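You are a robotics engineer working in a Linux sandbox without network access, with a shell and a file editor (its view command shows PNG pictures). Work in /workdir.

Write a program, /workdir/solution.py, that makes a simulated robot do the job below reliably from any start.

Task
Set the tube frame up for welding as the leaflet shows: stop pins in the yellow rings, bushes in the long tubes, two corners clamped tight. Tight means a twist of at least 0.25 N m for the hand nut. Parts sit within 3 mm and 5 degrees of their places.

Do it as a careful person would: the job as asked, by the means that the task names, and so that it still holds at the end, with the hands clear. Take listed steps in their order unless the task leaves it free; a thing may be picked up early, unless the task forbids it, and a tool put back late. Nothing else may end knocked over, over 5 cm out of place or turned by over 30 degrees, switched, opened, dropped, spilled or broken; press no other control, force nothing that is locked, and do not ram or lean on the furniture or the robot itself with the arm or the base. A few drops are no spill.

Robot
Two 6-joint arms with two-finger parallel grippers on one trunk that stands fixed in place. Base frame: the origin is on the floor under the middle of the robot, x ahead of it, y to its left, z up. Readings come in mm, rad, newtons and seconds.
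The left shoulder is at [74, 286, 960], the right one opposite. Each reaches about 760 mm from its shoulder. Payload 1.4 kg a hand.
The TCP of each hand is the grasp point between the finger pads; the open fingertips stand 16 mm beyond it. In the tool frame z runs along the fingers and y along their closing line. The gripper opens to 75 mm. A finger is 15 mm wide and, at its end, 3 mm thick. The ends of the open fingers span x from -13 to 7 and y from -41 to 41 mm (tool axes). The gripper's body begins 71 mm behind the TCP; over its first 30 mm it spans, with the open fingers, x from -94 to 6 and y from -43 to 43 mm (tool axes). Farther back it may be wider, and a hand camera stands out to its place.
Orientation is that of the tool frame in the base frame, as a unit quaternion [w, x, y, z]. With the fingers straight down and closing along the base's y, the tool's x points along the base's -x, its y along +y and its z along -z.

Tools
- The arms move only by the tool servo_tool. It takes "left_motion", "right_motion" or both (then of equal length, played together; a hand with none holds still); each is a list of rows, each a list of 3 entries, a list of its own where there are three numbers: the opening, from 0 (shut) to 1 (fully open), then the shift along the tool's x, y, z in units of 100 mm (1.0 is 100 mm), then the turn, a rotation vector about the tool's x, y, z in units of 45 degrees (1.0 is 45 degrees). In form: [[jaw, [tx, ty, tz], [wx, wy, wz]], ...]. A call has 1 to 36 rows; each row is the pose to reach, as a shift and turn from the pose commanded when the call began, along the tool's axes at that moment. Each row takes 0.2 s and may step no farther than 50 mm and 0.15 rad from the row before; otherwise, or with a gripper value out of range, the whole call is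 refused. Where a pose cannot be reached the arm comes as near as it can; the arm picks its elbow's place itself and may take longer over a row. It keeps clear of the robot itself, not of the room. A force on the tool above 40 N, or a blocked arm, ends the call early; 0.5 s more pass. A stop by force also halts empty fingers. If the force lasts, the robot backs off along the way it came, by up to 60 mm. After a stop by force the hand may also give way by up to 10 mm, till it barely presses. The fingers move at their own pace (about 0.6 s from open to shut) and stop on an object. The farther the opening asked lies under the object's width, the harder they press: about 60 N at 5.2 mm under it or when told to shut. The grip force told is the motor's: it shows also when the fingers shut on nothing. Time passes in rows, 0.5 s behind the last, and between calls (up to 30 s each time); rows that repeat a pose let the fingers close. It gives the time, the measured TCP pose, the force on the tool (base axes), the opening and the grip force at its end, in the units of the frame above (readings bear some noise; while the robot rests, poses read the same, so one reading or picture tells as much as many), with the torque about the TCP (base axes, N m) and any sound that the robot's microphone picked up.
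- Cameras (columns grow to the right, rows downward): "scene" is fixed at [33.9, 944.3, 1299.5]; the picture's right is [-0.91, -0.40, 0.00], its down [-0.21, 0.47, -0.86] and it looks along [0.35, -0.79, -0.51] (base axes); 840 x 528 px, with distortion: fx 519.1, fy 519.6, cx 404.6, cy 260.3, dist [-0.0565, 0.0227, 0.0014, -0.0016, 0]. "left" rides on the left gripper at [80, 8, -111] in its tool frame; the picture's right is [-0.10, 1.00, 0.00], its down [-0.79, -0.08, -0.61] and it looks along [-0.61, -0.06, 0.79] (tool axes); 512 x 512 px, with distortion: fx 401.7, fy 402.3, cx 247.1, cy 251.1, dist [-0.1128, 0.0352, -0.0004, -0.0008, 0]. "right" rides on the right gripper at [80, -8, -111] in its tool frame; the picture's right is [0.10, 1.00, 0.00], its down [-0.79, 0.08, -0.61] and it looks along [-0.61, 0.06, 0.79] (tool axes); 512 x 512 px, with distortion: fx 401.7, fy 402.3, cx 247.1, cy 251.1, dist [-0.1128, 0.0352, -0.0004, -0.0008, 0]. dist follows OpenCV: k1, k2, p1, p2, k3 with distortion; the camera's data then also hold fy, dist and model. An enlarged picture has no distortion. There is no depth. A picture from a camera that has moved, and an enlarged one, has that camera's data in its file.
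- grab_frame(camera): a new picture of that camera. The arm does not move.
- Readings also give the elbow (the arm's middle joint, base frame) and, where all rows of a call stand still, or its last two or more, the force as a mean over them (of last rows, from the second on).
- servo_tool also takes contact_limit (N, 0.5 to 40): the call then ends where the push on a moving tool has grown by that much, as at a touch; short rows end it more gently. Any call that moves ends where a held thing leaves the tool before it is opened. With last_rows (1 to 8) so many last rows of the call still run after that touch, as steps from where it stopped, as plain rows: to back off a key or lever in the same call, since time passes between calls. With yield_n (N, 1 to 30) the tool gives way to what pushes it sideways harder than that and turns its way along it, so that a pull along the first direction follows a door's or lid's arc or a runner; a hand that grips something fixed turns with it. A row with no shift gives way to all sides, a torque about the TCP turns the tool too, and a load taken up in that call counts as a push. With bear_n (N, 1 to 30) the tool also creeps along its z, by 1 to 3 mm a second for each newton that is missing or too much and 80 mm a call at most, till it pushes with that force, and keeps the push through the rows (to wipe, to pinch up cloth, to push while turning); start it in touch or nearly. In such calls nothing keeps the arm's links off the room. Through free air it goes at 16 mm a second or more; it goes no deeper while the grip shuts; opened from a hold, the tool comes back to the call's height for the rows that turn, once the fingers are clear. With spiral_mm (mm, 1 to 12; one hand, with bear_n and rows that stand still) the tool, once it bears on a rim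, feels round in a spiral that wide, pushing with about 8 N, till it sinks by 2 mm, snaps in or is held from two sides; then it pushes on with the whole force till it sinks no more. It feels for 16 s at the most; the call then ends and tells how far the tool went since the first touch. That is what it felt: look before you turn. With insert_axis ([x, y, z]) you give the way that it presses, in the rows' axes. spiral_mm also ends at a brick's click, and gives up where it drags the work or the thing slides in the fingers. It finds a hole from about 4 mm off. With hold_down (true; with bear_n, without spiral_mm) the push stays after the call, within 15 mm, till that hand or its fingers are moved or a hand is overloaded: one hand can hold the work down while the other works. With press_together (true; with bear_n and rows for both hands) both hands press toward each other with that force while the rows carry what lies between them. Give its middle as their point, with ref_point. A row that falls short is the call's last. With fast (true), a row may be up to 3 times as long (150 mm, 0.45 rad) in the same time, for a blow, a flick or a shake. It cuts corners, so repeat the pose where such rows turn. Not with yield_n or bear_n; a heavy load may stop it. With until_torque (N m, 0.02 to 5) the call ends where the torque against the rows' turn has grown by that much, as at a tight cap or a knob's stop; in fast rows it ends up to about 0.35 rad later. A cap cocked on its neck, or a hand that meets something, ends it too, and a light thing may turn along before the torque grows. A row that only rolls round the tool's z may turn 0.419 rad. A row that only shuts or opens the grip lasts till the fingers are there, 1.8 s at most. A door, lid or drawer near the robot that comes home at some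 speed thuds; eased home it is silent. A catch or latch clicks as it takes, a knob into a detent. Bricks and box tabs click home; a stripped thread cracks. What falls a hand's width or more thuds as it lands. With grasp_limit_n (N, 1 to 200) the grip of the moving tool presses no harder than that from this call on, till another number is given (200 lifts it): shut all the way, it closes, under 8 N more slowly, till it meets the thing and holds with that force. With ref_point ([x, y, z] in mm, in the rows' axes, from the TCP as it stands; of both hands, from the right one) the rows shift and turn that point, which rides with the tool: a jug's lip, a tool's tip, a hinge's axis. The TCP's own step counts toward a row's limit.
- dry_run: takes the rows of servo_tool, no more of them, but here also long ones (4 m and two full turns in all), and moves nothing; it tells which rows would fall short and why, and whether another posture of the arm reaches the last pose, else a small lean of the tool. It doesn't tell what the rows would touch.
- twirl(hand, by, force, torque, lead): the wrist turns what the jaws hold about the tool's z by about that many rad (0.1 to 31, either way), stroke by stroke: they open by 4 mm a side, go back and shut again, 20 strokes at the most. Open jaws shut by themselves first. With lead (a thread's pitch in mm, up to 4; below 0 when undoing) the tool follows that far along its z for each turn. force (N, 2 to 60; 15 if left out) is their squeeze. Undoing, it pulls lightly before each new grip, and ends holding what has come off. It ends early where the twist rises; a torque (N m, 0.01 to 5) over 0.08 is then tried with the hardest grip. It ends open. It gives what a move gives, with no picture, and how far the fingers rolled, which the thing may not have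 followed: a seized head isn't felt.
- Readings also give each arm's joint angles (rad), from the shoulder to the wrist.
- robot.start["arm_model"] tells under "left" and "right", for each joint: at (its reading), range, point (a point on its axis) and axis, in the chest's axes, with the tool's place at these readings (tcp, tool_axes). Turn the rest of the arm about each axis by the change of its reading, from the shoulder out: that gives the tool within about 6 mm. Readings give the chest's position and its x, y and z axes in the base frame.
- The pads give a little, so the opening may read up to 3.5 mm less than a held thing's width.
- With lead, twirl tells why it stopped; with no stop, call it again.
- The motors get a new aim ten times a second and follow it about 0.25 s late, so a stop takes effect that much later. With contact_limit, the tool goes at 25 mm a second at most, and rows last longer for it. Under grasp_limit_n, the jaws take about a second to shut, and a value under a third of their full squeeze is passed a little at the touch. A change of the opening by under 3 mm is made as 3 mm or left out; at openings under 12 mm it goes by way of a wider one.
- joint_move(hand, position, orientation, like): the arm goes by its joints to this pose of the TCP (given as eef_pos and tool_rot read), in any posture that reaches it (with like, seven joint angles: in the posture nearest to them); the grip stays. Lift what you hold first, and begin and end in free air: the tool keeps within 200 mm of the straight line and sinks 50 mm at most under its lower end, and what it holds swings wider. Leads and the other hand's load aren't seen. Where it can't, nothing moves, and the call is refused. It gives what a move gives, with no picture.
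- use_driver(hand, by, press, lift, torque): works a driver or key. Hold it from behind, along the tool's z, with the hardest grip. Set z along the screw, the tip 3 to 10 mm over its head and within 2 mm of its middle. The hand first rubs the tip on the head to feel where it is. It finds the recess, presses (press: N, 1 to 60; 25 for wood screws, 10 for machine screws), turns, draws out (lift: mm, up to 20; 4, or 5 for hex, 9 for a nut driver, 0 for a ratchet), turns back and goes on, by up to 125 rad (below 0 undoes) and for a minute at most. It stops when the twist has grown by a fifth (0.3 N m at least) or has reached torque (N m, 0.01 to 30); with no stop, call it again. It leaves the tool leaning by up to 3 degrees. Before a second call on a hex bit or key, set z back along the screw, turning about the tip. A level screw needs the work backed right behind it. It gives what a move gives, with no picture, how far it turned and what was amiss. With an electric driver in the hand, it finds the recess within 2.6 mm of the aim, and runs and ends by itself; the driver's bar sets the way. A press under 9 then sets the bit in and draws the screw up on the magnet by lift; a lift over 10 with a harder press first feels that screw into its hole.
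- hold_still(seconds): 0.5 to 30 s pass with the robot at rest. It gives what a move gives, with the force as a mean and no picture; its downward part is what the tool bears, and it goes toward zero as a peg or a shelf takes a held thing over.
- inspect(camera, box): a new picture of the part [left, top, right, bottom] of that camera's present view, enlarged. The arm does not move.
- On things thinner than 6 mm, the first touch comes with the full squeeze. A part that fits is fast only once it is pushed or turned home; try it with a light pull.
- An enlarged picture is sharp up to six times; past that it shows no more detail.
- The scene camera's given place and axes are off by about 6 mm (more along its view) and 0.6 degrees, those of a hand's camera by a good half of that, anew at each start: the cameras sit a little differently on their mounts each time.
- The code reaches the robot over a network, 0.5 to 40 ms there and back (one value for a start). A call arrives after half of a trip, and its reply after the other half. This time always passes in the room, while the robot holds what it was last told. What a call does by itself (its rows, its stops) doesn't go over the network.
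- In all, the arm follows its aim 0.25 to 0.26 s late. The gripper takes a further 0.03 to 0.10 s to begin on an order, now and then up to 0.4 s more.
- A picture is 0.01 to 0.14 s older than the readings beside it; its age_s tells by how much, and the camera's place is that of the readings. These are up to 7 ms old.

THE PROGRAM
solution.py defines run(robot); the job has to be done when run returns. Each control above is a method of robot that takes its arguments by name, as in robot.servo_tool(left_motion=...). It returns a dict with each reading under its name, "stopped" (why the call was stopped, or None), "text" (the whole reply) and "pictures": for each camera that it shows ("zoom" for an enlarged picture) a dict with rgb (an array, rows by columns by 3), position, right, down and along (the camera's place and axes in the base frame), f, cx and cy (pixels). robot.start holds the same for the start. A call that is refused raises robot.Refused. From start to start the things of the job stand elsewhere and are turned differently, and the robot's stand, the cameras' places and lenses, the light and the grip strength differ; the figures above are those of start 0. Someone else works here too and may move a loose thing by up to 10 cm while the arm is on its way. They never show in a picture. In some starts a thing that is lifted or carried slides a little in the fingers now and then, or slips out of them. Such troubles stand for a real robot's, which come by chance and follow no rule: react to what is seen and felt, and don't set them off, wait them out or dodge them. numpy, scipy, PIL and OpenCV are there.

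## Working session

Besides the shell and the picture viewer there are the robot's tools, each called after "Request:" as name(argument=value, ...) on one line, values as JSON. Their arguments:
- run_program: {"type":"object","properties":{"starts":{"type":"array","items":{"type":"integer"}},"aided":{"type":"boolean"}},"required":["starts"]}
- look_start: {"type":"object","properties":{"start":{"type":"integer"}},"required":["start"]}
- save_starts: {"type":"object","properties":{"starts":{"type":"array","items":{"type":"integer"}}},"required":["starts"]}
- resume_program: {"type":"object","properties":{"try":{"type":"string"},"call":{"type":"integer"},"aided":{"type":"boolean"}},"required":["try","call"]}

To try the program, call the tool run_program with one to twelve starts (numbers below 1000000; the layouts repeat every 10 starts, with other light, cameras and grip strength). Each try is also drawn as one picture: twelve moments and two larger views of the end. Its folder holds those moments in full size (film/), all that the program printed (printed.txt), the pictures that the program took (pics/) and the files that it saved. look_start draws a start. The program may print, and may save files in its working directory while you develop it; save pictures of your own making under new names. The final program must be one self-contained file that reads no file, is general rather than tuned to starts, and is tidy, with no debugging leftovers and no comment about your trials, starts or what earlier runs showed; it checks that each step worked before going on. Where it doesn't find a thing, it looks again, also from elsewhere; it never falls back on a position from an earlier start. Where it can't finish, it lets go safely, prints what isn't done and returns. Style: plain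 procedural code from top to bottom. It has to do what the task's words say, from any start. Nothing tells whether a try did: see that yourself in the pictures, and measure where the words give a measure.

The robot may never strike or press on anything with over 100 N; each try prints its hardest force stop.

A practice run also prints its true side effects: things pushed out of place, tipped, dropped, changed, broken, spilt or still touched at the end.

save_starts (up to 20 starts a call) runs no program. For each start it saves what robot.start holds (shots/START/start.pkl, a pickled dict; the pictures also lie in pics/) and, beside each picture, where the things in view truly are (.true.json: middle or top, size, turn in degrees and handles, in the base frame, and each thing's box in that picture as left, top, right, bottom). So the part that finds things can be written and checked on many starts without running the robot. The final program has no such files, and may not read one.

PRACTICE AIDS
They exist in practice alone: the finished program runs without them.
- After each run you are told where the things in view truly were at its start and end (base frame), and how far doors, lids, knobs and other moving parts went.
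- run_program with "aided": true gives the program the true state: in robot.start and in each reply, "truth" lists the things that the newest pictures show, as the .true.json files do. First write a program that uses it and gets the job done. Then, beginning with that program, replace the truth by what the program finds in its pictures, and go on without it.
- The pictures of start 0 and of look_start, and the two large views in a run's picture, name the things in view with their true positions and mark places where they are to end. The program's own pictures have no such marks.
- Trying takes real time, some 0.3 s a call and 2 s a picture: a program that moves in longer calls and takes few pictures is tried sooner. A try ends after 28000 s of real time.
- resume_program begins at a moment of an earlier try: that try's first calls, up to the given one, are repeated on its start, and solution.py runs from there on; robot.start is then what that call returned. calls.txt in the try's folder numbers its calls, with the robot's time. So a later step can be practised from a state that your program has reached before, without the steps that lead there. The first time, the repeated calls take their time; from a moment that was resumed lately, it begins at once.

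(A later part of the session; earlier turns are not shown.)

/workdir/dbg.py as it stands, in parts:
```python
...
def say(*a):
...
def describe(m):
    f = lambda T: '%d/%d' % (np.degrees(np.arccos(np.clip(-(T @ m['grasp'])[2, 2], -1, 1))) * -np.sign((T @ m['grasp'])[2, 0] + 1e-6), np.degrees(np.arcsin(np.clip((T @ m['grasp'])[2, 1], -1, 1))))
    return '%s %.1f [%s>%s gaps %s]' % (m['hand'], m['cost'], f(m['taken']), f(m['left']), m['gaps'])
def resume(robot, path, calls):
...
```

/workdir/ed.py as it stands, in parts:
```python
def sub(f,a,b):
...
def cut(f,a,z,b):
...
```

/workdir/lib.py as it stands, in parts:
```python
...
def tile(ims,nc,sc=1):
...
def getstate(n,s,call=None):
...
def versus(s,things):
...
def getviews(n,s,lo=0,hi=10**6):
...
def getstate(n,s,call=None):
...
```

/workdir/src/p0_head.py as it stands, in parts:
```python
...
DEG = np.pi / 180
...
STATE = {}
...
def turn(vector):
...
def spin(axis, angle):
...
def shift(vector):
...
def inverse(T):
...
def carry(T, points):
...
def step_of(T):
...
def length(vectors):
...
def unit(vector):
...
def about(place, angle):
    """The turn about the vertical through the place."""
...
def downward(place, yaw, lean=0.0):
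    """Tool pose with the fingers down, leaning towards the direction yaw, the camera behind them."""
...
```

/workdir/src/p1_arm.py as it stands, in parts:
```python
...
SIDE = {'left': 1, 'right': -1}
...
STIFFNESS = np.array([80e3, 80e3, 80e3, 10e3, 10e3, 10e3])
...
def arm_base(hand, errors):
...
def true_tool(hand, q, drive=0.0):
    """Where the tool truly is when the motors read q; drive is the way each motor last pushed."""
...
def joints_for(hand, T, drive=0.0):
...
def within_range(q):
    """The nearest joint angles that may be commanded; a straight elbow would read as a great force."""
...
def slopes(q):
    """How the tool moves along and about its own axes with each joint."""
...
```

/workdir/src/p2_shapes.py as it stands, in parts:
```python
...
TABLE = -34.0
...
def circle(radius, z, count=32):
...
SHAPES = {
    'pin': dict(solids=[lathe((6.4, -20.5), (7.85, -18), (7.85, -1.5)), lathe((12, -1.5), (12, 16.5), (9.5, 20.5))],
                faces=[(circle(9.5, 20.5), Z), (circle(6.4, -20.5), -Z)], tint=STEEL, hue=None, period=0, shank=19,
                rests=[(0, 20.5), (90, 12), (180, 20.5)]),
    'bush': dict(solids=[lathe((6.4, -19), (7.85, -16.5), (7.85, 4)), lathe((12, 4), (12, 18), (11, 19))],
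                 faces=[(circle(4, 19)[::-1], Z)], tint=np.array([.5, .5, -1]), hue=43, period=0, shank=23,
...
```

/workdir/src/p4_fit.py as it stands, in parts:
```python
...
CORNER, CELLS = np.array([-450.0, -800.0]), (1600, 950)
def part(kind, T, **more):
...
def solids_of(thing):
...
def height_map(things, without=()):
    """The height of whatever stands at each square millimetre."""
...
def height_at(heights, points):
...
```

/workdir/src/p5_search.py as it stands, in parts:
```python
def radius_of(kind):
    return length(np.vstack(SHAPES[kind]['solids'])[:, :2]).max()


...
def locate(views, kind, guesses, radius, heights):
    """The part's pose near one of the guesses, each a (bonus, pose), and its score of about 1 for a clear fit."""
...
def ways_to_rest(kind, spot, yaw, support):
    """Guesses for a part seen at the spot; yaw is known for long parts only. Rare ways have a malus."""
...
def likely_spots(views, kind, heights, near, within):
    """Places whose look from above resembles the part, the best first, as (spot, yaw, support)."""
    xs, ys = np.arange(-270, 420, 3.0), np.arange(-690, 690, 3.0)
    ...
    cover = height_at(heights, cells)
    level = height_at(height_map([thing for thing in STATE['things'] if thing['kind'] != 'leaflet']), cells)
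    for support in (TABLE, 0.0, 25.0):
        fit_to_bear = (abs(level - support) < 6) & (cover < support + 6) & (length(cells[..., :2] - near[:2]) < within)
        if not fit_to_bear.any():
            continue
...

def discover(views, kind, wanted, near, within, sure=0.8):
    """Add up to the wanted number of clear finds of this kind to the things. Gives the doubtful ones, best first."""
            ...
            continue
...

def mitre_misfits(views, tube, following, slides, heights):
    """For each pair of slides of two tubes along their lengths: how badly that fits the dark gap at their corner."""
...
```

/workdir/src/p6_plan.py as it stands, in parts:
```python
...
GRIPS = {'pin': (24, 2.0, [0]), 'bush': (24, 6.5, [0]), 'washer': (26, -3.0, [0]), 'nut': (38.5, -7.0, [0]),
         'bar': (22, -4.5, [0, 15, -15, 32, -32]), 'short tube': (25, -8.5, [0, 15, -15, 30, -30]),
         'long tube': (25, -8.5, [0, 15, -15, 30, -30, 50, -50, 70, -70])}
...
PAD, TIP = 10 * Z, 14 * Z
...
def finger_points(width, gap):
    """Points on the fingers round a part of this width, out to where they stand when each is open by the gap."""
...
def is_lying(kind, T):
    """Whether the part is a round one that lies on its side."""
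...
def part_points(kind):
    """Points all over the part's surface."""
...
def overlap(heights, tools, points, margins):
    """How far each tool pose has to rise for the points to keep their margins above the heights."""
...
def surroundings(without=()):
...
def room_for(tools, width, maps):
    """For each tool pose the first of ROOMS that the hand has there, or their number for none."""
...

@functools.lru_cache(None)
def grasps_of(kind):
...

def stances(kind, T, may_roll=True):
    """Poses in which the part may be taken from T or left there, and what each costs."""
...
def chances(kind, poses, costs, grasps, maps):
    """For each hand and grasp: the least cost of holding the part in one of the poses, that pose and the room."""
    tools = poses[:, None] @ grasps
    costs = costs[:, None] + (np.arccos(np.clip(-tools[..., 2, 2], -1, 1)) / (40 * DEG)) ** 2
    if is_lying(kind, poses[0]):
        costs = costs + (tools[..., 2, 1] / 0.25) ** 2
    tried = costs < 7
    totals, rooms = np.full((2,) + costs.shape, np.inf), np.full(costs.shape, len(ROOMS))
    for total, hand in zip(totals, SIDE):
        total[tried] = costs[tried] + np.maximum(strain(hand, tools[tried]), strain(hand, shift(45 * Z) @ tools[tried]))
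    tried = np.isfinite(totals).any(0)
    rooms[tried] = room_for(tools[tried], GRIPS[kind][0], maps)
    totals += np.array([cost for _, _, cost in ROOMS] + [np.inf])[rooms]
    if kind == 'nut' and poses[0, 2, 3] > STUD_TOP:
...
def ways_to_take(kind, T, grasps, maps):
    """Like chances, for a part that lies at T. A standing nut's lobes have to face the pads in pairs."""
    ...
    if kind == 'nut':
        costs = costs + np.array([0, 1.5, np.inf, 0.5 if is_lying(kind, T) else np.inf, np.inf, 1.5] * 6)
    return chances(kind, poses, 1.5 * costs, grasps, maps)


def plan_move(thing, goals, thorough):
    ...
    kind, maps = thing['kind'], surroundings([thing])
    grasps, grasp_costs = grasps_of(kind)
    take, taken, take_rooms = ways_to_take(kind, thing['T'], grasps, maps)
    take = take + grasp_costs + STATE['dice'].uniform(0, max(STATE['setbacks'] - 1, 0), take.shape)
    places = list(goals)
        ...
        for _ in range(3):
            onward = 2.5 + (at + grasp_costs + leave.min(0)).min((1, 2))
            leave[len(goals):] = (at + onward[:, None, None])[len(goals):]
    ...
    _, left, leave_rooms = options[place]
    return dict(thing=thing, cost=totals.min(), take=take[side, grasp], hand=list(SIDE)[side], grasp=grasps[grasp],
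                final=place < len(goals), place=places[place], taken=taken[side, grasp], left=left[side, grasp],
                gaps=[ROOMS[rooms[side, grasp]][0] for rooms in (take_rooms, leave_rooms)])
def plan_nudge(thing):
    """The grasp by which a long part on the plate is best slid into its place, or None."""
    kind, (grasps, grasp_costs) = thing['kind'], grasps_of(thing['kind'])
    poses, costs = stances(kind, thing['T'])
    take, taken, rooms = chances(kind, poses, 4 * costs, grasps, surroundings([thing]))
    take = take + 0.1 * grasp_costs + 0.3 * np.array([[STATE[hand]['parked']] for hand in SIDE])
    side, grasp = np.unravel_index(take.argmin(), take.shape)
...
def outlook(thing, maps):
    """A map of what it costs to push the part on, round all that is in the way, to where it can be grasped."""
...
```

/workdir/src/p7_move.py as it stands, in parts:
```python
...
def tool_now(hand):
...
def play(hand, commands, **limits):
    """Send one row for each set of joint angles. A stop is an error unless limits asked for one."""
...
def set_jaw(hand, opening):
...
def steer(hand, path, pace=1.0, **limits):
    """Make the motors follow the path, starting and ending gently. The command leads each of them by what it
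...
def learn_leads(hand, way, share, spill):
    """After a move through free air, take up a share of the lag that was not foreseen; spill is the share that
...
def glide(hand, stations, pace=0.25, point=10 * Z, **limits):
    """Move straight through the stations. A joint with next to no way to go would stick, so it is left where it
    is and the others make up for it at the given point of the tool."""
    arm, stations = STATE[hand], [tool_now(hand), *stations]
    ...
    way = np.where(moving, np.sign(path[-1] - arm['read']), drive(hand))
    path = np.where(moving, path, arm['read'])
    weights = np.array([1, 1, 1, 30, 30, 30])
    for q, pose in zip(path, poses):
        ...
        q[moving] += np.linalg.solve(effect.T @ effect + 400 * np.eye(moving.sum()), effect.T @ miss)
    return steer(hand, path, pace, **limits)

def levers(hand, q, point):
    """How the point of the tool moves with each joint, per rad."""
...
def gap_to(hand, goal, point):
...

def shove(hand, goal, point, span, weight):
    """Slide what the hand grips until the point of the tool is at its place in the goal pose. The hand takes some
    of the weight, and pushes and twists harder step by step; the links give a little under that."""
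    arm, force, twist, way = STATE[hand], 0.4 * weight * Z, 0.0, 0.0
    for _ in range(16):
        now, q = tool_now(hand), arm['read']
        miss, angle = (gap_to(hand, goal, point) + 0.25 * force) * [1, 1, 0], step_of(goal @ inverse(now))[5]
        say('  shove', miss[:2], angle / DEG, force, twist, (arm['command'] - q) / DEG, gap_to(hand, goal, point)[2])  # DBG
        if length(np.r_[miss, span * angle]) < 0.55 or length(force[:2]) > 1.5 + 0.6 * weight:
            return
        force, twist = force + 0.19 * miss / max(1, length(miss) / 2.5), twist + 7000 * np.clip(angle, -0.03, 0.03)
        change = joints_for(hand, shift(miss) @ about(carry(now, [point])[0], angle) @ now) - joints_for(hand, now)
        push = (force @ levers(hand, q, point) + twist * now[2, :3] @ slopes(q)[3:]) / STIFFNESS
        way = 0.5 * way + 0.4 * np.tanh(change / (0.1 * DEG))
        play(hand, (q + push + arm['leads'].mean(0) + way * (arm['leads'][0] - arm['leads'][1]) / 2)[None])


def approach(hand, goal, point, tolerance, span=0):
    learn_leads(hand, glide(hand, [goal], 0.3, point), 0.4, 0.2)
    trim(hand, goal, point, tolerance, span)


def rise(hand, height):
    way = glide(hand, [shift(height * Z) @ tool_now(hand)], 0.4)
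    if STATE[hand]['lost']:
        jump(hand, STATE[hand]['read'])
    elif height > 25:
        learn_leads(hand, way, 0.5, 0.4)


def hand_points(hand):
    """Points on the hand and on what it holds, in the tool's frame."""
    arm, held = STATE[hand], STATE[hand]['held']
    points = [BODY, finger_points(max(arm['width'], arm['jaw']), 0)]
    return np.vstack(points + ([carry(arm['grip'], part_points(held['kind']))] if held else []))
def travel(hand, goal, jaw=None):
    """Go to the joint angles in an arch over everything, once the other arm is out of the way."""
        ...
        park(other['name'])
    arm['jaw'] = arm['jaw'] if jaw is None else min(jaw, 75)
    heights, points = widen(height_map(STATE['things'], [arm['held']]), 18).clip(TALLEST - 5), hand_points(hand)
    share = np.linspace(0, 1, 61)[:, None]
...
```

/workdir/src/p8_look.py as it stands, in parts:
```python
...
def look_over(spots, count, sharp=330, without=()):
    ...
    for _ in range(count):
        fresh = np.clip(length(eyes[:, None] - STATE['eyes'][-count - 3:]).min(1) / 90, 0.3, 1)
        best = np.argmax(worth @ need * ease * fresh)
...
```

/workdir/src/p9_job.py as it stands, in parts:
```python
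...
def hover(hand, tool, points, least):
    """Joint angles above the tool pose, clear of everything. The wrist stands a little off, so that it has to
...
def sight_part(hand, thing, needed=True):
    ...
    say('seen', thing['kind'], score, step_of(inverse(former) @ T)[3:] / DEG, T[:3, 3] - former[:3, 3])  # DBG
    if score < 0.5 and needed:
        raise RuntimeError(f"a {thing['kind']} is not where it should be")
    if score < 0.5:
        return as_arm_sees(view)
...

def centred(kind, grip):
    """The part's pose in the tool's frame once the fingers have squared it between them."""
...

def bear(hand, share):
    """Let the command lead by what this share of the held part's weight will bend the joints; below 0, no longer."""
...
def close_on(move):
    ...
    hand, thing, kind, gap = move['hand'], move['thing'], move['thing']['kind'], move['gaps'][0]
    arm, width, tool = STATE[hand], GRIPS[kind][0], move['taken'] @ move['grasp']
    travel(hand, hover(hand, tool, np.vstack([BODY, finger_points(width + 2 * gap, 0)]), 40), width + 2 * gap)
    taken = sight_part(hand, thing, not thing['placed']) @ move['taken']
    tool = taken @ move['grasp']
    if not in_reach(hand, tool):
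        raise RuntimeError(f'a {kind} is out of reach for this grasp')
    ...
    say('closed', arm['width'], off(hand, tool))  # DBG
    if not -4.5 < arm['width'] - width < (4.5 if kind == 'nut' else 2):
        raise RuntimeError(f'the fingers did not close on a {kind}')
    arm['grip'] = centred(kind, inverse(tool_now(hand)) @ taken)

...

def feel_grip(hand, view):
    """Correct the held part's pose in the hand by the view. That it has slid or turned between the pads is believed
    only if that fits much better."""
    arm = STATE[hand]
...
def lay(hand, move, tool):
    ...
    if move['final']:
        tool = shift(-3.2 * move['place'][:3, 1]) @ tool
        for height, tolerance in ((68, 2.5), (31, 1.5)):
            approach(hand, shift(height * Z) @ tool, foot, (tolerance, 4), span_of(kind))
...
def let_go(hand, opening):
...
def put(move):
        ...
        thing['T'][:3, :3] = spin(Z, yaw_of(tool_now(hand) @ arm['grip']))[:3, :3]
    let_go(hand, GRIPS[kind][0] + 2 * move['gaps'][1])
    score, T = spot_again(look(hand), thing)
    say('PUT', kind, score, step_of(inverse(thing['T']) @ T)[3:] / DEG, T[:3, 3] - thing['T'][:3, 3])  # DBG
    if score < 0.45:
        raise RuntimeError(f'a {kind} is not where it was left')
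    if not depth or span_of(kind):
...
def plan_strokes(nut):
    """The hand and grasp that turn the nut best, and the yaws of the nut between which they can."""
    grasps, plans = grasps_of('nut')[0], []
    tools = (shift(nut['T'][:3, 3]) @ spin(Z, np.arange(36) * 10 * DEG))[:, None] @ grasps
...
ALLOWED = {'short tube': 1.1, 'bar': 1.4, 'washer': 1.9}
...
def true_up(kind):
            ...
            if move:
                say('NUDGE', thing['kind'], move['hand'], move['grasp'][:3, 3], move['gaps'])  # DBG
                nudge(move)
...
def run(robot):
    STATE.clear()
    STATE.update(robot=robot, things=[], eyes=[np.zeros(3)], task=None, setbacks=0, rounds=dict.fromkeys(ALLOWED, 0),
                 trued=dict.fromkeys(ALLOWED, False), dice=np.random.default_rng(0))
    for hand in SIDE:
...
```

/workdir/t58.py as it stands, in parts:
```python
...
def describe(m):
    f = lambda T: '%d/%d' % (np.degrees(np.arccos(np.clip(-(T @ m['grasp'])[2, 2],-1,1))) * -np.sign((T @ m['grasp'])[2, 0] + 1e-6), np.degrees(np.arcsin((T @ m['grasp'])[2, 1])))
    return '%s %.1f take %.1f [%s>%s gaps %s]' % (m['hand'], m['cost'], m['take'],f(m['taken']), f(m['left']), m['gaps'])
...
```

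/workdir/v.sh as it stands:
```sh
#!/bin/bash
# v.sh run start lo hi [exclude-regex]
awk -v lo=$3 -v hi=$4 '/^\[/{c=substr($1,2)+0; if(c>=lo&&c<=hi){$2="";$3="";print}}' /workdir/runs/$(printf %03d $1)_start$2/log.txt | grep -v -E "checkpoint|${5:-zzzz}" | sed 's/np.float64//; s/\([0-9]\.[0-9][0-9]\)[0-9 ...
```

```bash
cd /workdir; ./v.sh 22 53 290 2000 'sight|dip|pushed|grip|closed|shove|trim|settled' 190 | head -60; cat > t68.py <<'E'
from lib import *
cases=[(22,53,295,'pin',(194,-95)),(22,59,519,'bush',(203,-203))]
ims=[]
for n,s,c,k,p in cases:
    getstate(n,s,c);STATE['setbacks']=0
    t=min([t for t in STATE['things'] if t['kind']==k],key=lambda t:length(t['T'][:2,3]-p))
    H=height_map(STATE['things'])
    im=cv2.applyColorMap(np.uint8(np.clip((H+34)*3,0,255)),cv2.COLORMAP_JET)[...,::-1].copy()
    for h in SIDE:
        b=arm_base(h,STATE[h]['errors'])[:2,3]
        for r in (600,690,760): cv2.circle(im,tuple(np.int32(b-CORNER).tolist()),r,(255,255,0),1)
    ims.append(im[300:1100,350:850].transpose(1,0,2)[::-1,::-1])
    O=outlook(t,surroundings([t]))
    ims.append(cv2.applyColorMap(np.uint8(np.clip(O*8,0,255)),cv2.COLORMAP_JET)[...,::-1][300:1100,350:850].transpose(1,0,2)[::-1,::-1])
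cv2.imwrite('/tmp/m.png',tile(ims,2,0.9))
E
python3 t68.py
```

```text
[295 PUT pin 0.97 [ 0. -0. 0.] [ 1.36 -0.15 -0.44]
[295 DRAG pin [194.84 -95.22 -22. ] [ 0.67 0.75 -0. ] left 23.85 21.75 24 [ 4.34 -24.62 0. ] [300. 50. 45.]
[297 seen pin 0.71 [0. 0.75 0. ] [-0.47 -0.83 -0.87]
[300 touch [-0.34 -2.49 0.04 0.59 -0.23 -0.62] [-0.12 1.2 -0.12 -0.85 0.36 -0.16]
[301 drawn [-0.28 -8.36 0.42] [-0.84 1.83 -0.34 0.29 0.02 -0.42]
[313 REVIEWED 3 {'pin': 0} [('pin', (0.82), array([ 202., -120., -22.]), array([0.83, 0.56, 0. ]))]
[313 DRAGGED [ 202.02 -120.48 -22. 124.2 0.83 0.56 0. ] [ 199.18 -119.84 -22. 138.21 0.67 0.75 -0. ]
[313 DRAG pin [ 202.02 -120.48 -22. ] [0.83 0.56 0. ] right 20.16 17.27 8 [-8.55 23.49 0. ] [10. 45. 75.]
[315 seen pin 0.71 [-0. 0.43 0. ] [ 1.26 0.67 -0.76]
[319 touch [ 0.77 -0.14 -0.35 0.23 0. 0.28] [-0.11 0.87 -0.45 0.04 -0.42 0.06]
[320 drawn [ 9.18 3.5 14.65] [ 0.26 1.11 -1.28 0.82 -0.2 0.17]
[357 REVIEWED 12 {'pin': 0} [('pin', (0.74), array([195., -95., -22.]), array([ 0.89, 0.46, -0. ]))]
[357 DRAGGED [194.76 -94.51 -22. 117.09 0.89 0.46 -0. ] [193.47 -96.99 -22. 124.2 0.83 0.56 0. ]
[357 DRAG pin [194.76 -94.51 -22. ] [ 0.89 0.46 -0. ] left 18.26 16.51 24 [ -0. -25. 0.] [310. 50. 45.]
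[359 seen pin 0.83 [ 0. 0.2 -0. ] [-1.52 -2.45 -1.42]
[362 touch [-2.72 1.67 1.19 0.24 -0.38 -0.42] [-0. 0.7 0.15 -1.12 0.09 -0.35]
[363 drawn [-2.83 -9.66 -0.31] [-0.88 1.54 0.15 0.32 1.09 -0.66]
[375 REVIEWED 3 {'pin': 0} [('pin', (0.8), array([ 191., -109., -22.]), array([0.97, 0.25, 0. ]))]
[375 DRAGGED [ 191.24 -108.6 -22. 104.36 0.97 0.25 0. ] [ 194.76 -119.51 -22. 117.09 0.89 0.46 -0. ]
[375 DRAG pin [ 191.24 -108.6 -22. ] [0.97 0.25 0. ] left 9.14 4.06 8 [-20.84 118.18 0. ] [320. 50. 60.]
[379 seen pin 0.91 [-0. -1.34 -0. ] [-0.02 -0.85 -1.14]
[382 touch [-0.92 -1.78 -2.67 0.88 -0.57 -0.34] [-0.15 0.86 -0.51 -0.45 -0.59 -0.41]
[384 drawn [ 6.96 -1.91 12.31] [ 0.26 -0.74 0.63 0.31 0.07 -0.06]
[416 REVIEWED 12 {'pin': 0} [('pin', (0.77), array([195., -29., -22.]), array([ 0.42, -0.91, -0. ]))]
[416 DRAGGED [195.49 -28.64 -22. 24.74 0.42 -0.91 -0. ] [170.4 9.57 -22. 104.36 0.97 0.25 0. ]
[416 DRAG pin [195.49 -28.64 -22. ] [ 0.42 -0.91 -0. ] left 44.76 41.41 8 [-20.84 118.18 0. ] [340. 50. 60.]
[418 seen pin 0.39 [-0. 0.63 0. ] [-3.59 0.54 1.03]
[420 touch [-0.84 0.77 0.7 -0.16 0.49 0.1 ] [ 0.12 0.91 -0.05 -1.04 -0.33 -0.41]
[422 drawn [ 5.62 -1.59 10.95] [ 0.18 -0.6 0.47 0.61 -0.05 0.32]
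[431 REVIEWED 3 {'pin': 0} [('pin', (0.8), array([205., 9., -22.]), array([-0.08, -1. , 0. ]))]
[431 DRAGGED [205.3 8.88 -22. -4.46 -0.08 -1. 0. ] [174.65 89.54 -22. 24.74 0.42 -0.91 -0. ]
[431 DRAG pin [205.3 8.88 -22. ] [-0.08 -1. 0. ] left 27.51 24.47 24 [ 0. 120. 0.] [ 0. 40. -60.]
[434 seen pin 0.99 [-0. -0.08 -0. ] [ 0.77 0.87 -1.13]
[437 touch [ 0.03 -0.75 2.47 -0.04 -0.12 -0.08] [-0.13 0.75 0.34 -0.98 -0.35 -0.22]
[438 drawn [ 1.92 10.6 -0.19] [ 0.69 0.03 0.23 1.63 -1.79 0.57]
[446 REVIEWED 3 {'pin': 0} [('pin', (0.81), array([215., 116., -22.]), array([-0.29, -0.96, -0. ]))]
[446 DRAGGED [214.51 115.65 -22. -16.79 -0.29 -0.96 -0. ] [205.3 128.88 -22. -4.46 -0.08 -1. 0. ]
[446 SEARCH pin [array([214.51, 115.65, -22. ])]
[471 SEARCH pin [array([213.58, 116.03, -22. ])]
[505 memory 338 cpu 168.07 real 1372.66
```

View /tmp/m.png

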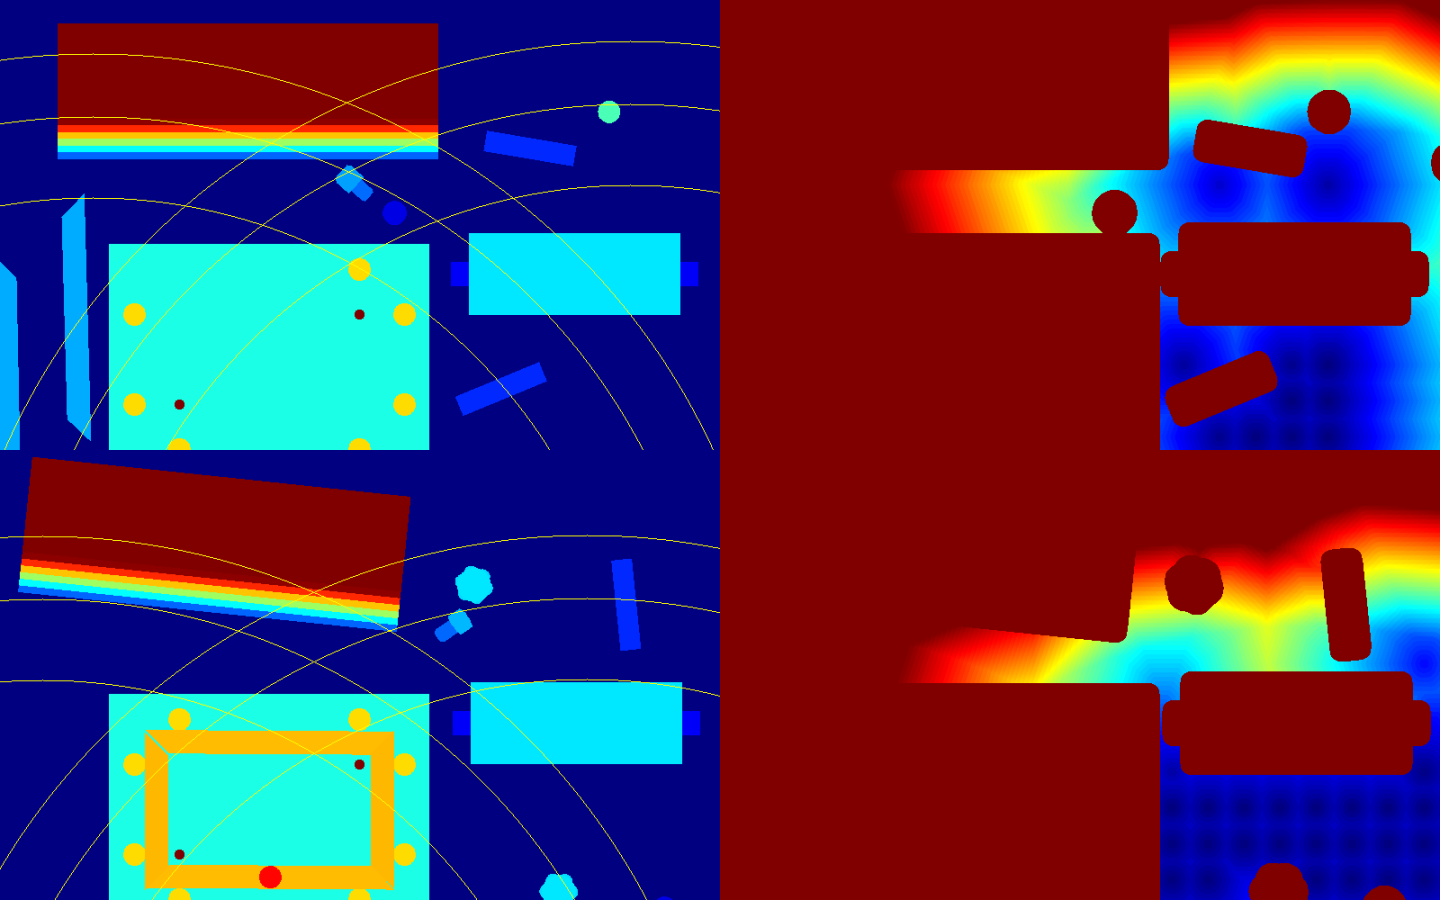

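```bash
cd /workdir; cat ed.py; cat > e1.py <<'E'
from ed import *
# ---- motion
sub('p7', '''    """Move straight through the stations. A joint with next to no way to go would stick, so it is left where it
    is and the others make up for it at the given point of the tool."""''',
'''    """Move straight through the stations. A joint with next to no way to go would stick, so it is left where it
    is. The others make up for it, and for any that is at its end, at the given point of the tool."""''')
cut('p7', '''    path = np.where(moving, path, arm['read'])
    weights''', '''    return steer(hand, path, pace, **limits)''', '''    wanted, weights = np.where(moving, path, arm['read']), np.array([1, 1, 1, 30, 30, 30])
    path = np.where(moving, within_range(wanted), wanted)
    for q, pose, free in zip(path, poses, moving & (path == wanted)):
        for _ in range(1 if (free == moving).all() else 3):
            miss = step_of(inverse(true_tool(hand, q, way) @ shift(point)) @ pose @ shift(point)) * weights
            effect = slopes(q)
            effect[:3] += np.cross(effect[3:].T, point).T
            effect *= weights[:, None] * free
            q += np.linalg.solve(effect.T @ effect + 400 * np.eye(6), effect.T @ miss)
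''')
sub('p7', '''    arm['jaw'] = arm['jaw'] if jaw is None else min(jaw, 75)
    heights, points''', '''    jaw = arm['jaw'] if jaw is None else min(jaw, 75)
    if overlap(height_map(STATE['things']), tool_now(hand), finger_points(0, arm['width'] / 2), 5) < 0:
        arm['jaw'] = jaw
    heights, points''')
sub('p7', '''    else:
        learn_leads(hand, way, 0.5, 0.4)


def polar''', '''    else:
        learn_leads(hand, way, 0.5, 0.4)
    if arm['jaw'] != jaw:
        set_jaw(hand, jaw)


def polar''')
E
python3 e1.py; sed -n '/^def glide/,/^def levers/p' src/p7*.py
```

```text
def sub(f,a,b):
    f=[g for g in __import__('glob').glob('/workdir/src/'+f+'*.py')][0]
    s=open(f).read(); assert s.count(a)==1,(f,a,s.count(a)); open(f,'w').write(s.replace(a,b))
def cut(f,a,z,b):
    f=[g for g in __import__('glob').glob('/workdir/src/'+f+'*.py')][0]
    s=open(f).read(); assert s.count(a)==1,(f,a,s.count(a)); i=s.index(a); j=s.index(z,i+1) if z else len(s); open(f,'w').write(s[:i]+b+s[j:])
def glide(hand, stations, pace=0.25, point=10 * Z, **limits):
    """Move straight through the stations. A joint with next to no way to go would stick, so it is left where it
    is. The others make up for it, and for any that is at its end, at the given point of the tool."""
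    arm, stations = STATE[hand], [tool_now(hand), *stations]
    poses = np.concatenate([line(start, end) for start, end in zip(stations, stations[1:])])
    path = joints_for(hand, poses, drive(hand))
    moving = abs(path - arm['read']).max(0) > 0.7 * DEG
    if not moving.any():
        return np.zeros(6)
    way = np.where(moving, np.sign(path[-1] - arm['read']), drive(hand))
    wanted, weights = np.where(moving, path, arm['read']), np.array([1, 1, 1, 30, 30, 30])
    path = np.where(moving, within_range(wanted), wanted)
    for q, pose, free in zip(path, poses, moving & (path == wanted)):
        for _ in range(1 if (free == moving).all() else 3):
            miss = step_of(inverse(true_tool(hand, q, way) @ shift(point)) @ pose @ shift(point)) * weights
            effect = slopes(q)
            effect[:3] += np.cross(effect[3:].T, point).T
            effect *= weights[:, None] * free
            q += np.linalg.solve(effect.T @ effect + 400 * np.eye(6), effect.T @ miss)
    return steer(hand, path, pace, **limits)


def levers(hand, q, point):
```

```bash
cd /workdir; cat > t69.py <<'E'
import numpy as np
L=np.linalg.norm
def trial(rng,K,G,ff,dec,N,cap=2.5):
    F0=rng.uniform(1.3,2.4);C=rng.uniform(2.5,8,2);bias=rng.normal(0,.5,2);gap=rng.normal(0,1,2);gap*=rng.uniform(1.3,6)/L(gap)
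    last=gap.copy();force=ff*gap/L(gap)
    for i in range(N):
        m=gap+rng.normal(0,.35,2)*(i>0)
        if L(m)<.55 or L(force)>4.3: break
        force=force-K*(last-m);last=m
        u=m/L(m);keep=u*max(force@u,0)
        force=keep+dec*(force-keep)+G*m/max(1,L(m)/cap)
        f=force+bias+rng.normal(0,.2,2)
        if L(f)>F0: gap=gap-C*(L(f)-F0)*f/L(f)
    return L(gap),i
for K,G,ff,dec,N in [(0,.19,0,1,16),(.2,.19,0,1,16),(.2,.19,.7,1,16),(.2,.19,.7,1,24),(.2,.19,.7,.7,24),(.2,.19,.7,.85,24),(.1,.19,.7,.7,24),(.3,.19,.7,.7,24),(.2,.15,.7,.7,24),(.2,.25,.7,.7,24),(.2,.25,.7,.85,24),(.3,.25,.7,.85,24),(.3,.3,.7,.85,24),(.2,.25,.7,1,24)]:
    rng=np.random.default_rng(0);r=np.array([trial(rng,K,G,ff,dec,N) for _ in range(3000)])
    print(K,G,ff,dec,N,'mean %.2f p90 %.2f p99 %.2f steps %.1f'%(r[:,0].mean(),*np.percentile(r[:,0],[90,99]),r[:,1].mean()))
E
python3 t69.py
```

```text
0 0.19 0 1 16 mean 3.54 p90 6.86 p99 10.73 steps 13.7
0.2 0.19 0 1 16 mean 1.19 p90 2.11 p99 3.92 steps 12.1
0.2 0.19 0.7 1 16 mean 1.14 p90 2.03 p99 3.57 steps 11.4
0.2 0.19 0.7 1 24 mean 1.01 p90 1.86 p99 3.51 steps 15.3
0.2 0.19 0.7 0.7 24 mean 0.72 p90 1.17 p99 2.83 steps 12.2
0.2 0.19 0.7 0.85 24 mean 0.75 p90 1.23 p99 3.01 steps 12.7
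0.1 0.19 0.7 0.7 24 mean 0.74 p90 1.22 p99 2.86 steps 13.2
0.3 0.19 0.7 0.7 24 mean 0.70 p90 1.13 p99 2.60 steps 11.9
0.2 0.15 0.7 0.7 24 mean 0.73 p90 1.17 p99 2.99 steps 12.7
0.2 0.25 0.7 0.7 24 mean 0.73 p90 1.16 p99 3.50 steps 11.8
0.2 0.25 0.7 0.85 24 mean 0.76 p90 1.25 p99 3.35 steps 12.2
0.3 0.25 0.7 0.85 24 mean 0.72 p90 1.16 p99 3.23 steps 11.8
0.3 0.3 0.7 0.85 24 mean 0.73 p90 1.18 p99 3.76 steps 11.2
0.2 0.25 0.7 1 24 mean 1.06 p90 2.01 p99 4.42 steps 15.0
```

```bash
cd /workdir; cat > e2.py <<'E'
from ed import *
cut('p7', 'def shove(', 'def approach(', '''def shove(hand, goal, point, span, weight):
    """Slide what the hand grips until the point of the tool is at its place in the goal pose. The hand takes some
    of the weight, pushes and twists harder step by step, and eases off as the part yields. The links give a little."""
    arm, twist, way = STATE[hand], 0.0, 0.0
    former_gap, former_angle = gap_to(hand, goal, point) * [1, 1, 0], step_of(goal @ inverse(tool_now(hand)))[5]
    force = 0.15 * weight * former_gap / max(1.5, length(former_gap))
    for _ in range(22):
        now, q = tool_now(hand), arm['read']
        gap, angle = gap_to(hand, goal, point) * [1, 1, 0], step_of(goal @ inverse(now))[5]
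        miss = gap + 0.25 * force
        say('  shove', miss[:2], angle / DEG, force, twist, (arm['command'] - q) / DEG, gap_to(hand, goal, point)[2])  # DBG
        if length(np.r_[miss, span * angle]) < 0.55 or length(force) > 1.5 + 0.6 * weight:
            return
        force, heading = force + 0.28 * (gap - former_gap), unit(miss)
        force = 0.7 * force + 0.3 * max(force @ heading, 0) * heading + 0.19 * miss / max(1, length(miss) / 2.5)
        twist += 7000 * (np.clip(angle, -0.03, 0.03) + angle - former_angle)
        former_gap, former_angle = gap, angle
        change = joints_for(hand, shift(miss) @ about(carry(now, [point])[0], angle) @ now) - joints_for(hand, now)
        torques = (force + 0.4 * weight * Z) @ levers(hand, q, point) + twist * now[2, :3] @ slopes(q)[3:]
        way = 0.5 * way + 0.4 * np.tanh(change / (0.1 * DEG))
        lead = arm['leads'].mean(0) + way * (arm['leads'][0] - arm['leads'][1]) / 2
        play(hand, (q + torques / STIFFNESS + lead)[None])


''')
sub('p9', '''        tool = shift(-3.2 * move['place'][:3, 1]) @ tool
''', '''        tool = shift(-3.2 * move['place'][:3, 1] - 1.3 * X) @ tool
''')
# ---- search
sub('p5', '''    level = height_at(height_map([thing for thing in STATE['things'] if thing['kind'] != 'leaflet']), cells)
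    for support in (TABLE, 0.0, 25.0):
        fit_to_bear = (abs(level - support) < 6) & (cover < support + 6) & (length(cells[..., :2] - near[:2]) < within)''',
'''    level = height_at(height_map([thing for thing in STATE['things'] if thing['kind'] in BEARERS]), cells)
    for support in (TABLE, 0.0, 25.0):
        fit_to_bear = (abs(level - support) < 6) & (cover < level + 2) & (length(cells[..., :2] - near[:2]) < within)''')
sub('p5', '''def radius_of(kind):''', '''BEARERS = ('rack', 'long tube', 'short tube')


def radius_of(kind):''')
cut('p5', 'def discover(', 'def mitre_misfits', '''def discover(views, kind, wanted, near, within, sure):
    """Add up to the wanted number of clear finds of this kind to the things. Gives the doubtful ones, best first.
    A find counts for less at a place that a close look has shown to be empty."""
    things, finds, doubtful = STATE['things'], [], []
    heights = height_map(things)
    for spot, yaw, support in likely_spots(views, kind, heights, near, within)[:70 if kind == 'pin' else 20]:
        if height_at(heights, spot) > support + 8:
            continue
        score, T = locate(views, kind, ways_to_rest(kind, spot, yaw, support), 21, heights)
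        score -= 0.08 * sum(length(place - T[:3, 3]) < 14 for place in STATE['empty'])
        thing = part(kind, T, score=score)
        sunk = height_at(heights, T[:3, 3]) - np.vstack(solids_of(thing))[:, 2].min()
        if score < 0.55 or not -4 < sunk < 4 + SHAPES[kind].get('shank', 0) * (support > TABLE and T[2, 2] > 0.9):
            continue
        if score < sure:
            finds.append(thing)
            continue
        things.append(thing)
        heights, wanted = height_map(things), wanted - 1
        if not wanted:
            return []
    for thing in sorted(finds, key=lambda thing: -thing['score']):
        if np.median(height_at(height_map(things + doubtful), carry(thing['T'], 0.7 * part_points(kind)))) \\
                < thing['T'][2, 3] + 2:
            doubtful.append(thing)
    return doubtful


''')
sub('p9', '''    if score < 0.5 and needed:
''', '''    if score < 0.5 and needed:
        STATE['empty'].append(former[:3, 3])
''')
sub('p9', "eyes=[np.zeros(3)], task=None, setbacks=0, rounds=dict.fromkeys(ALLOWED, 0),\n                 trued=", "eyes=[np.zeros(3)], empty=[], drags=[], task=None, setbacks=0,\n                 rounds=dict.fromkeys(ALLOWED, 0), trued=")
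sub('p8', "STATE['eyes'][-count - 3:]", "STATE['eyes'][-count - (10 if sharp < 250 else 3):]")
E
python3 e2.py; cat >> lib.py <<'E'
_getstate2=getstate
def getstate(n,s,call=None):
    c=_getstate2(n,s,call);STATE.setdefault('empty',[]);STATE.setdefault('drags',[]);return c
E
cat > t70.py <<'E'
from lib import *
n,s=22,52
getstate(n,s,143)
V=getviews(n,s,0,143)
STATE['things']=[t for t in STATE['things'] if t['kind']!='pin']
t0=time.time()
d=discover(V,'pin',8,np.zeros(3),np.inf,0.76)
print(versus(s,[t for t in STATE['things'] if t['kind']=='pin']),'|',[(round(t['score'],2),t['T'][:3,3].round()) for t in d],time.time()-t0)
getstate(n,s,422)
V=getviews(n,s,422,448)
d=discover(V,'pin',1,np.zeros(3),np.inf,0.76)
print(versus(s,[t for t in STATE['things'] if t['kind']=='pin'][-1:]),'|',[(round(t['score'],2),t['T'][:3,3].round()) for t in d],time.time()-t0)
E
python3 t70.py
```

```text
pin 0.89:1 0.95:1 0.86:2 0.85:1 0.89:1 0.90:1 0.86:1L0.0 | [(np.float64(0.7), array([ -21., -190.,  -14.]))] 17.77526307106018
pin 0.80:(50,150) | [(np.float64(0.7), array([ -21., -190.,  -14.])), (np.float64(0.63), array([-142.,  323.,  -22.]))] 31.818299770355225
```

```bash
cd /workdir; cat > e3.py <<'E'
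from ed import *
sub('p5', '''        if np.median(height_at(height_map(things + doubtful), carry(thing['T'], 0.7 * part_points(kind)))) \\
                < thing['T'][2, 3] + 2:
            doubtful.append(thing)''', '''        beneath = height_at(height_map(things + doubtful), carry(thing['T'], 0.7 * part_points(kind)))
        if np.median(beneath) < thing['T'][2, 3] + (5 if 'shank' in SHAPES[kind] else 2):
            doubtful.append(thing)''')
cut('p6', '@functools.lru_cache(None)', 'def stances(', '''def rough_grasps(kind):
    """Grasps of a round part that lies on its side, aslant or end to end. They turn it in the fingers by an unknown
    amount, so they serve only to fetch it to a handier place."""
    lying, head = spin(X, SHAPES[kind]['rests'][1][0] * DEG), {'pin': 8, 'bush': 12, 'nut': 4}[kind]
    for degrees, lean in itertools.product([0, 22, 45, 68, 112, 135, 158], [-35, -28, -20, -10, 5, 20, 30, 36, 42, 48, 54]):
        for yaw in np.array([degrees, degrees + 180]) * DEG:
            tool = downward(carry(lying, [head * np.sin(yaw) ** 2 * Z])[0] * [1, 1, 0], yaw, lean * DEG) @ shift(-PAD)
            width = 2 * abs(carry(inverse(tool) @ lying, part_points(kind))[:, 1]).max()
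            yield inverse(lying) @ tool, 1 + np.sin(2 * yaw) ** 2, 4 * round(width / 4), True


@functools.lru_cache(None)
def grasps_of(kind, rough=False):
    """Tool poses in the part's frame, with what each costs, its width and whether it is a rough one."""
    width, lowest, places = GRIPS[kind]
    leans = np.r_[-180:-145:10, -145:-30:5, -30:35:10, 35:57:3, 60:125:10, 125:150:5, 150:180:10]
    leans = leans if kind in ('pin', 'bush', 'nut') else leans[abs(leans) < 60]
    pad = np.array([-2 if kind == 'nut' else 0, 0, 10])
    tips = np.array([(7, 0, 16), (-5, 0, 16), (-13, 0, 9), (-20, 0, 1)]) - pad
    grasps = list(rough_grasps(kind)) if rough and kind != 'washer' else []
    for yaw, place, lean in itertools.product([0, np.pi][:1 + ('tube' in kind)], places, leans * DEG):
        slope = np.clip(lean, -0.8, 0.8)
        depth = (tips @ [np.sin(slope), 0, np.cos(slope)]).max()
        grasps.append((downward([place, 0, lowest + depth], yaw, lean) @ shift(-pad),
                       (place / 30) ** 2 + 0.3 * ('shank' in SHAPES[kind] and lean < 0.1), width, False))
    return np.array(grasps, [('tool', float, (4, 4)), ('cost', float), ('width', float), ('rough', bool)])


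''')
sub('p6', '''    tools = poses[:, None] @ grasps
    costs = costs[:, None] + (np.arccos(np.clip(-tools[..., 2, 2], -1, 1)) / (40 * DEG)) ** 2
    if is_lying(kind, poses[0]):
        costs = costs + (tools[..., 2, 1] / 0.25) ** 2
    tried = costs < 7
''', '''    tools = poses[:, None] @ grasps['tool']
    costs = costs[:, None] + (np.arccos(np.clip(-tools[..., 2, 2], -1, 1)) / (40 * DEG)) ** 2
    if is_lying(kind, poses[0]):
        costs = costs + (tools[..., 2, 1] / 0.25) ** 2
    tried = costs < 7
    tried[int(is_lying(kind, poses[0])):, grasps['rough']] = False
''')
sub('p6', '''    tried = np.isfinite(totals).any(0)
    rooms[tried] = room_for(tools[tried], GRIPS[kind][0], maps)
''', '''    for width in set(grasps['width']):
        tried = np.isfinite(totals).any(0) & (grasps['width'] == width)
        if tried.any():
            rooms[tried] = room_for(tools[tried], width, maps)
''')
sub('p6', '''        costs = costs + np.array([0, 1.5, np.inf, 0.5 if is_lying(kind, T) else np.inf, np.inf, 1.5] * 6)
    return chances(kind, poses, 1.5 * costs, grasps, maps)''', '''        costs = costs + np.array([0, 1.5, np.inf, 0.5 if is_lying(kind, T) else np.inf, np.inf, 1.5] * 6)
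    totals, poses, rooms = chances(kind, poses, 1.5 * costs, grasps, maps)
    return totals + grasps['cost'], poses, rooms''')
sub('p6', '''    grasps, grasp_costs = grasps_of(kind)
    take, taken, take_rooms = ways_to_take(kind, thing['T'], grasps, maps)
    take = take + grasp_costs + STATE['dice']''', '''    grasps = grasps_of(kind, thorough and is_lying(kind, thing['T']))
    grasps = grasps[~grasps['rough'] | np.isfinite(ways_to_take(kind, thing['T'], grasps, maps)[0]).any(0)]
    take, taken, take_rooms = ways_to_take(kind, thing['T'], grasps, maps)
    take = take + STATE['dice']''')
sub('p6', "(at + grasp_costs + leave.min(0))", "(at + grasps['cost'] + leave.min(0))")
sub('p6', "hand=list(SIDE)[side], grasp=grasps[grasp],\n                final=", "hand=list(SIDE)[side], grasp=grasps[grasp],\n                final=")
sub('p6', '''    kind, (grasps, grasp_costs) = thing['kind'], grasps_of(thing['kind'])''', '''    kind, grasps = thing['kind'], grasps_of(thing['kind'])''')
sub('p6', "0.1 * grasp_costs", "0.1 * grasps['cost']")
sub('p6', '''        grasps, grasp_costs = grasps_of(kind)
        return (ways_to_take(kind, poses[-1], grasps, maps)[0] + grasp_costs).min()''', '''        return ways_to_take(kind, poses[-1], grasps_of(kind, is_lying(kind, poses[-1])), maps)[0].min()''')

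# ---- job
cut('p9', 'def centred(', 'def bear(', '''def centred(grip, grasp):
    """The part's pose in the tool's frame once the fingers have squared it between them as the grasp has it."""
    grip = turn(np.cross(grip[:3, :3] @ grasp[:3, 1], Y)) @ grip
    grip[1, 3] = inverse(grasp)[1, 3]
    return grip


''')
sub('p9', '''    arm, width, tool = STATE[hand], GRIPS[kind][0], move['taken'] @ move['grasp']
    travel(hand, hover(hand, tool,''', '''    arm, (grasp, _, width, rough) = STATE[hand], move['grasp']
    travel(hand, hover(hand, move['taken'] @ grasp,''')
sub('p9', "    tool = taken @ move['grasp']\n", "    tool = taken @ grasp\n")
sub('p9', '''    if not -4.5 < arm['width'] - width < (4.5 if kind == 'nut' else 2):''', '''    if not (13 < arm['width'] < width + 4 if rough else -4.5 < arm['width'] - width < (4.5 if kind == 'nut' else 2)):''')
sub('p9', "centred(kind, inverse(tool_now(hand)) @ taken)", "centred(inverse(tool_now(hand)) @ taken, grasp)")
sub('p9', '''    feel_grip(hand, view)
    if depth:
        insert''', '''    if not move['grasp']['rough']:
        feel_grip(hand, view)
    if depth:
        insert''')
sub('p9', "let_go(hand, GRIPS[kind][0] + 2 * move['gaps'][1])", "let_go(hand, move['grasp']['width'] + 2 * move['gaps'][1])")
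sub('p9', '''    if score < 0.45:
        raise RuntimeError(f'a {kind} is not where it was left')''', '''    if score < (0.7 if move['grasp']['rough'] else 0.45):
        raise RuntimeError(f'a {kind} is not where it was left')''')
sub('p9', "grasps, plans = grasps_of('nut')[0], []", "grasps, plans = grasps_of('nut')['tool'], []")
sub('p9', "move['hand'], move['grasp'][:3, 3], move['gaps'])", "move['hand'], move['grasp']['tool'][:3, 3], move['gaps'])")
E
python3 e3.py; sed -i "s/(T @ m\['grasp'\])/(T @ m['grasp']['tool'])/g; s/% (m\['hand'\], m\['cost'\], f(m\['taken'\]), f(m\['left'\]), m\['gaps'\])/% (m['hand'], m['cost'], f(m['taken']), f(m['left']), m['gaps']) + ' ROUGH %d' % m['grasp']['width'] * int(m['grasp']['rough'])/" dbg.py; sed -i "s/(T @ m\['grasp'\])/(T @ m['grasp']['tool'])/g" t58.py; grep -n "grasp'\]" src/*.py dbg.py | cut -c1-170; grep -n "jaw" src/p7*.py | head -20
```

```text
src/p9_job.py:61:    arm, (grasp, _, width, rough) = STATE[hand], move['grasp']
src/p9_job.py:255:    if not move['grasp']['rough']:
src/p9_job.py:264:    let_go(hand, move['grasp']['width'] + 2 * move['gaps'][1])
src/p9_job.py:267:    if score < (0.7 if move['grasp']['rough'] else 0.45):
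src/p9_job.py:456:                say('NUDGE', thing['kind'], move['hand'], move['grasp']['tool'][:3, 3], move['gaps'])  # DBG
dbg.py:29:    f = lambda T: '%d/%d' % (np.degrees(np.arccos(np.clip(-(T @ m['grasp']['tool'])[2, 2], -1, 1))) * -np.sign((T @ m['grasp']['tool'])[2, 0] + 1e-6), np.degree
dbg.py:30:    return '%s %.1f [%s>%s gaps %s]' % (m['hand'], m['cost'], f(m['taken']), f(m['left']), m['gaps']) + ' ROUGH %d' % m['grasp']['width'] * int(m['grasp']['roug
40:    rows = [[arm['jaw'] / 75, (step[:3] / 100).tolist(), (step[3:] / (45 * DEG)).tolist()] for step in steps]
52:def set_jaw(hand, opening):
53:    STATE[hand]['jaw'] = min(opening, 75)
218:    points = [BODY, finger_points(max(arm['width'], arm['jaw']), 0)]
222:def travel(hand, goal, jaw=None):
227:    jaw = arm['jaw'] if jaw is None else min(jaw, 75)
229:        arm['jaw'] = jaw
253:    if arm['jaw'] != jaw:
254:        set_jaw(hand, jaw)
```

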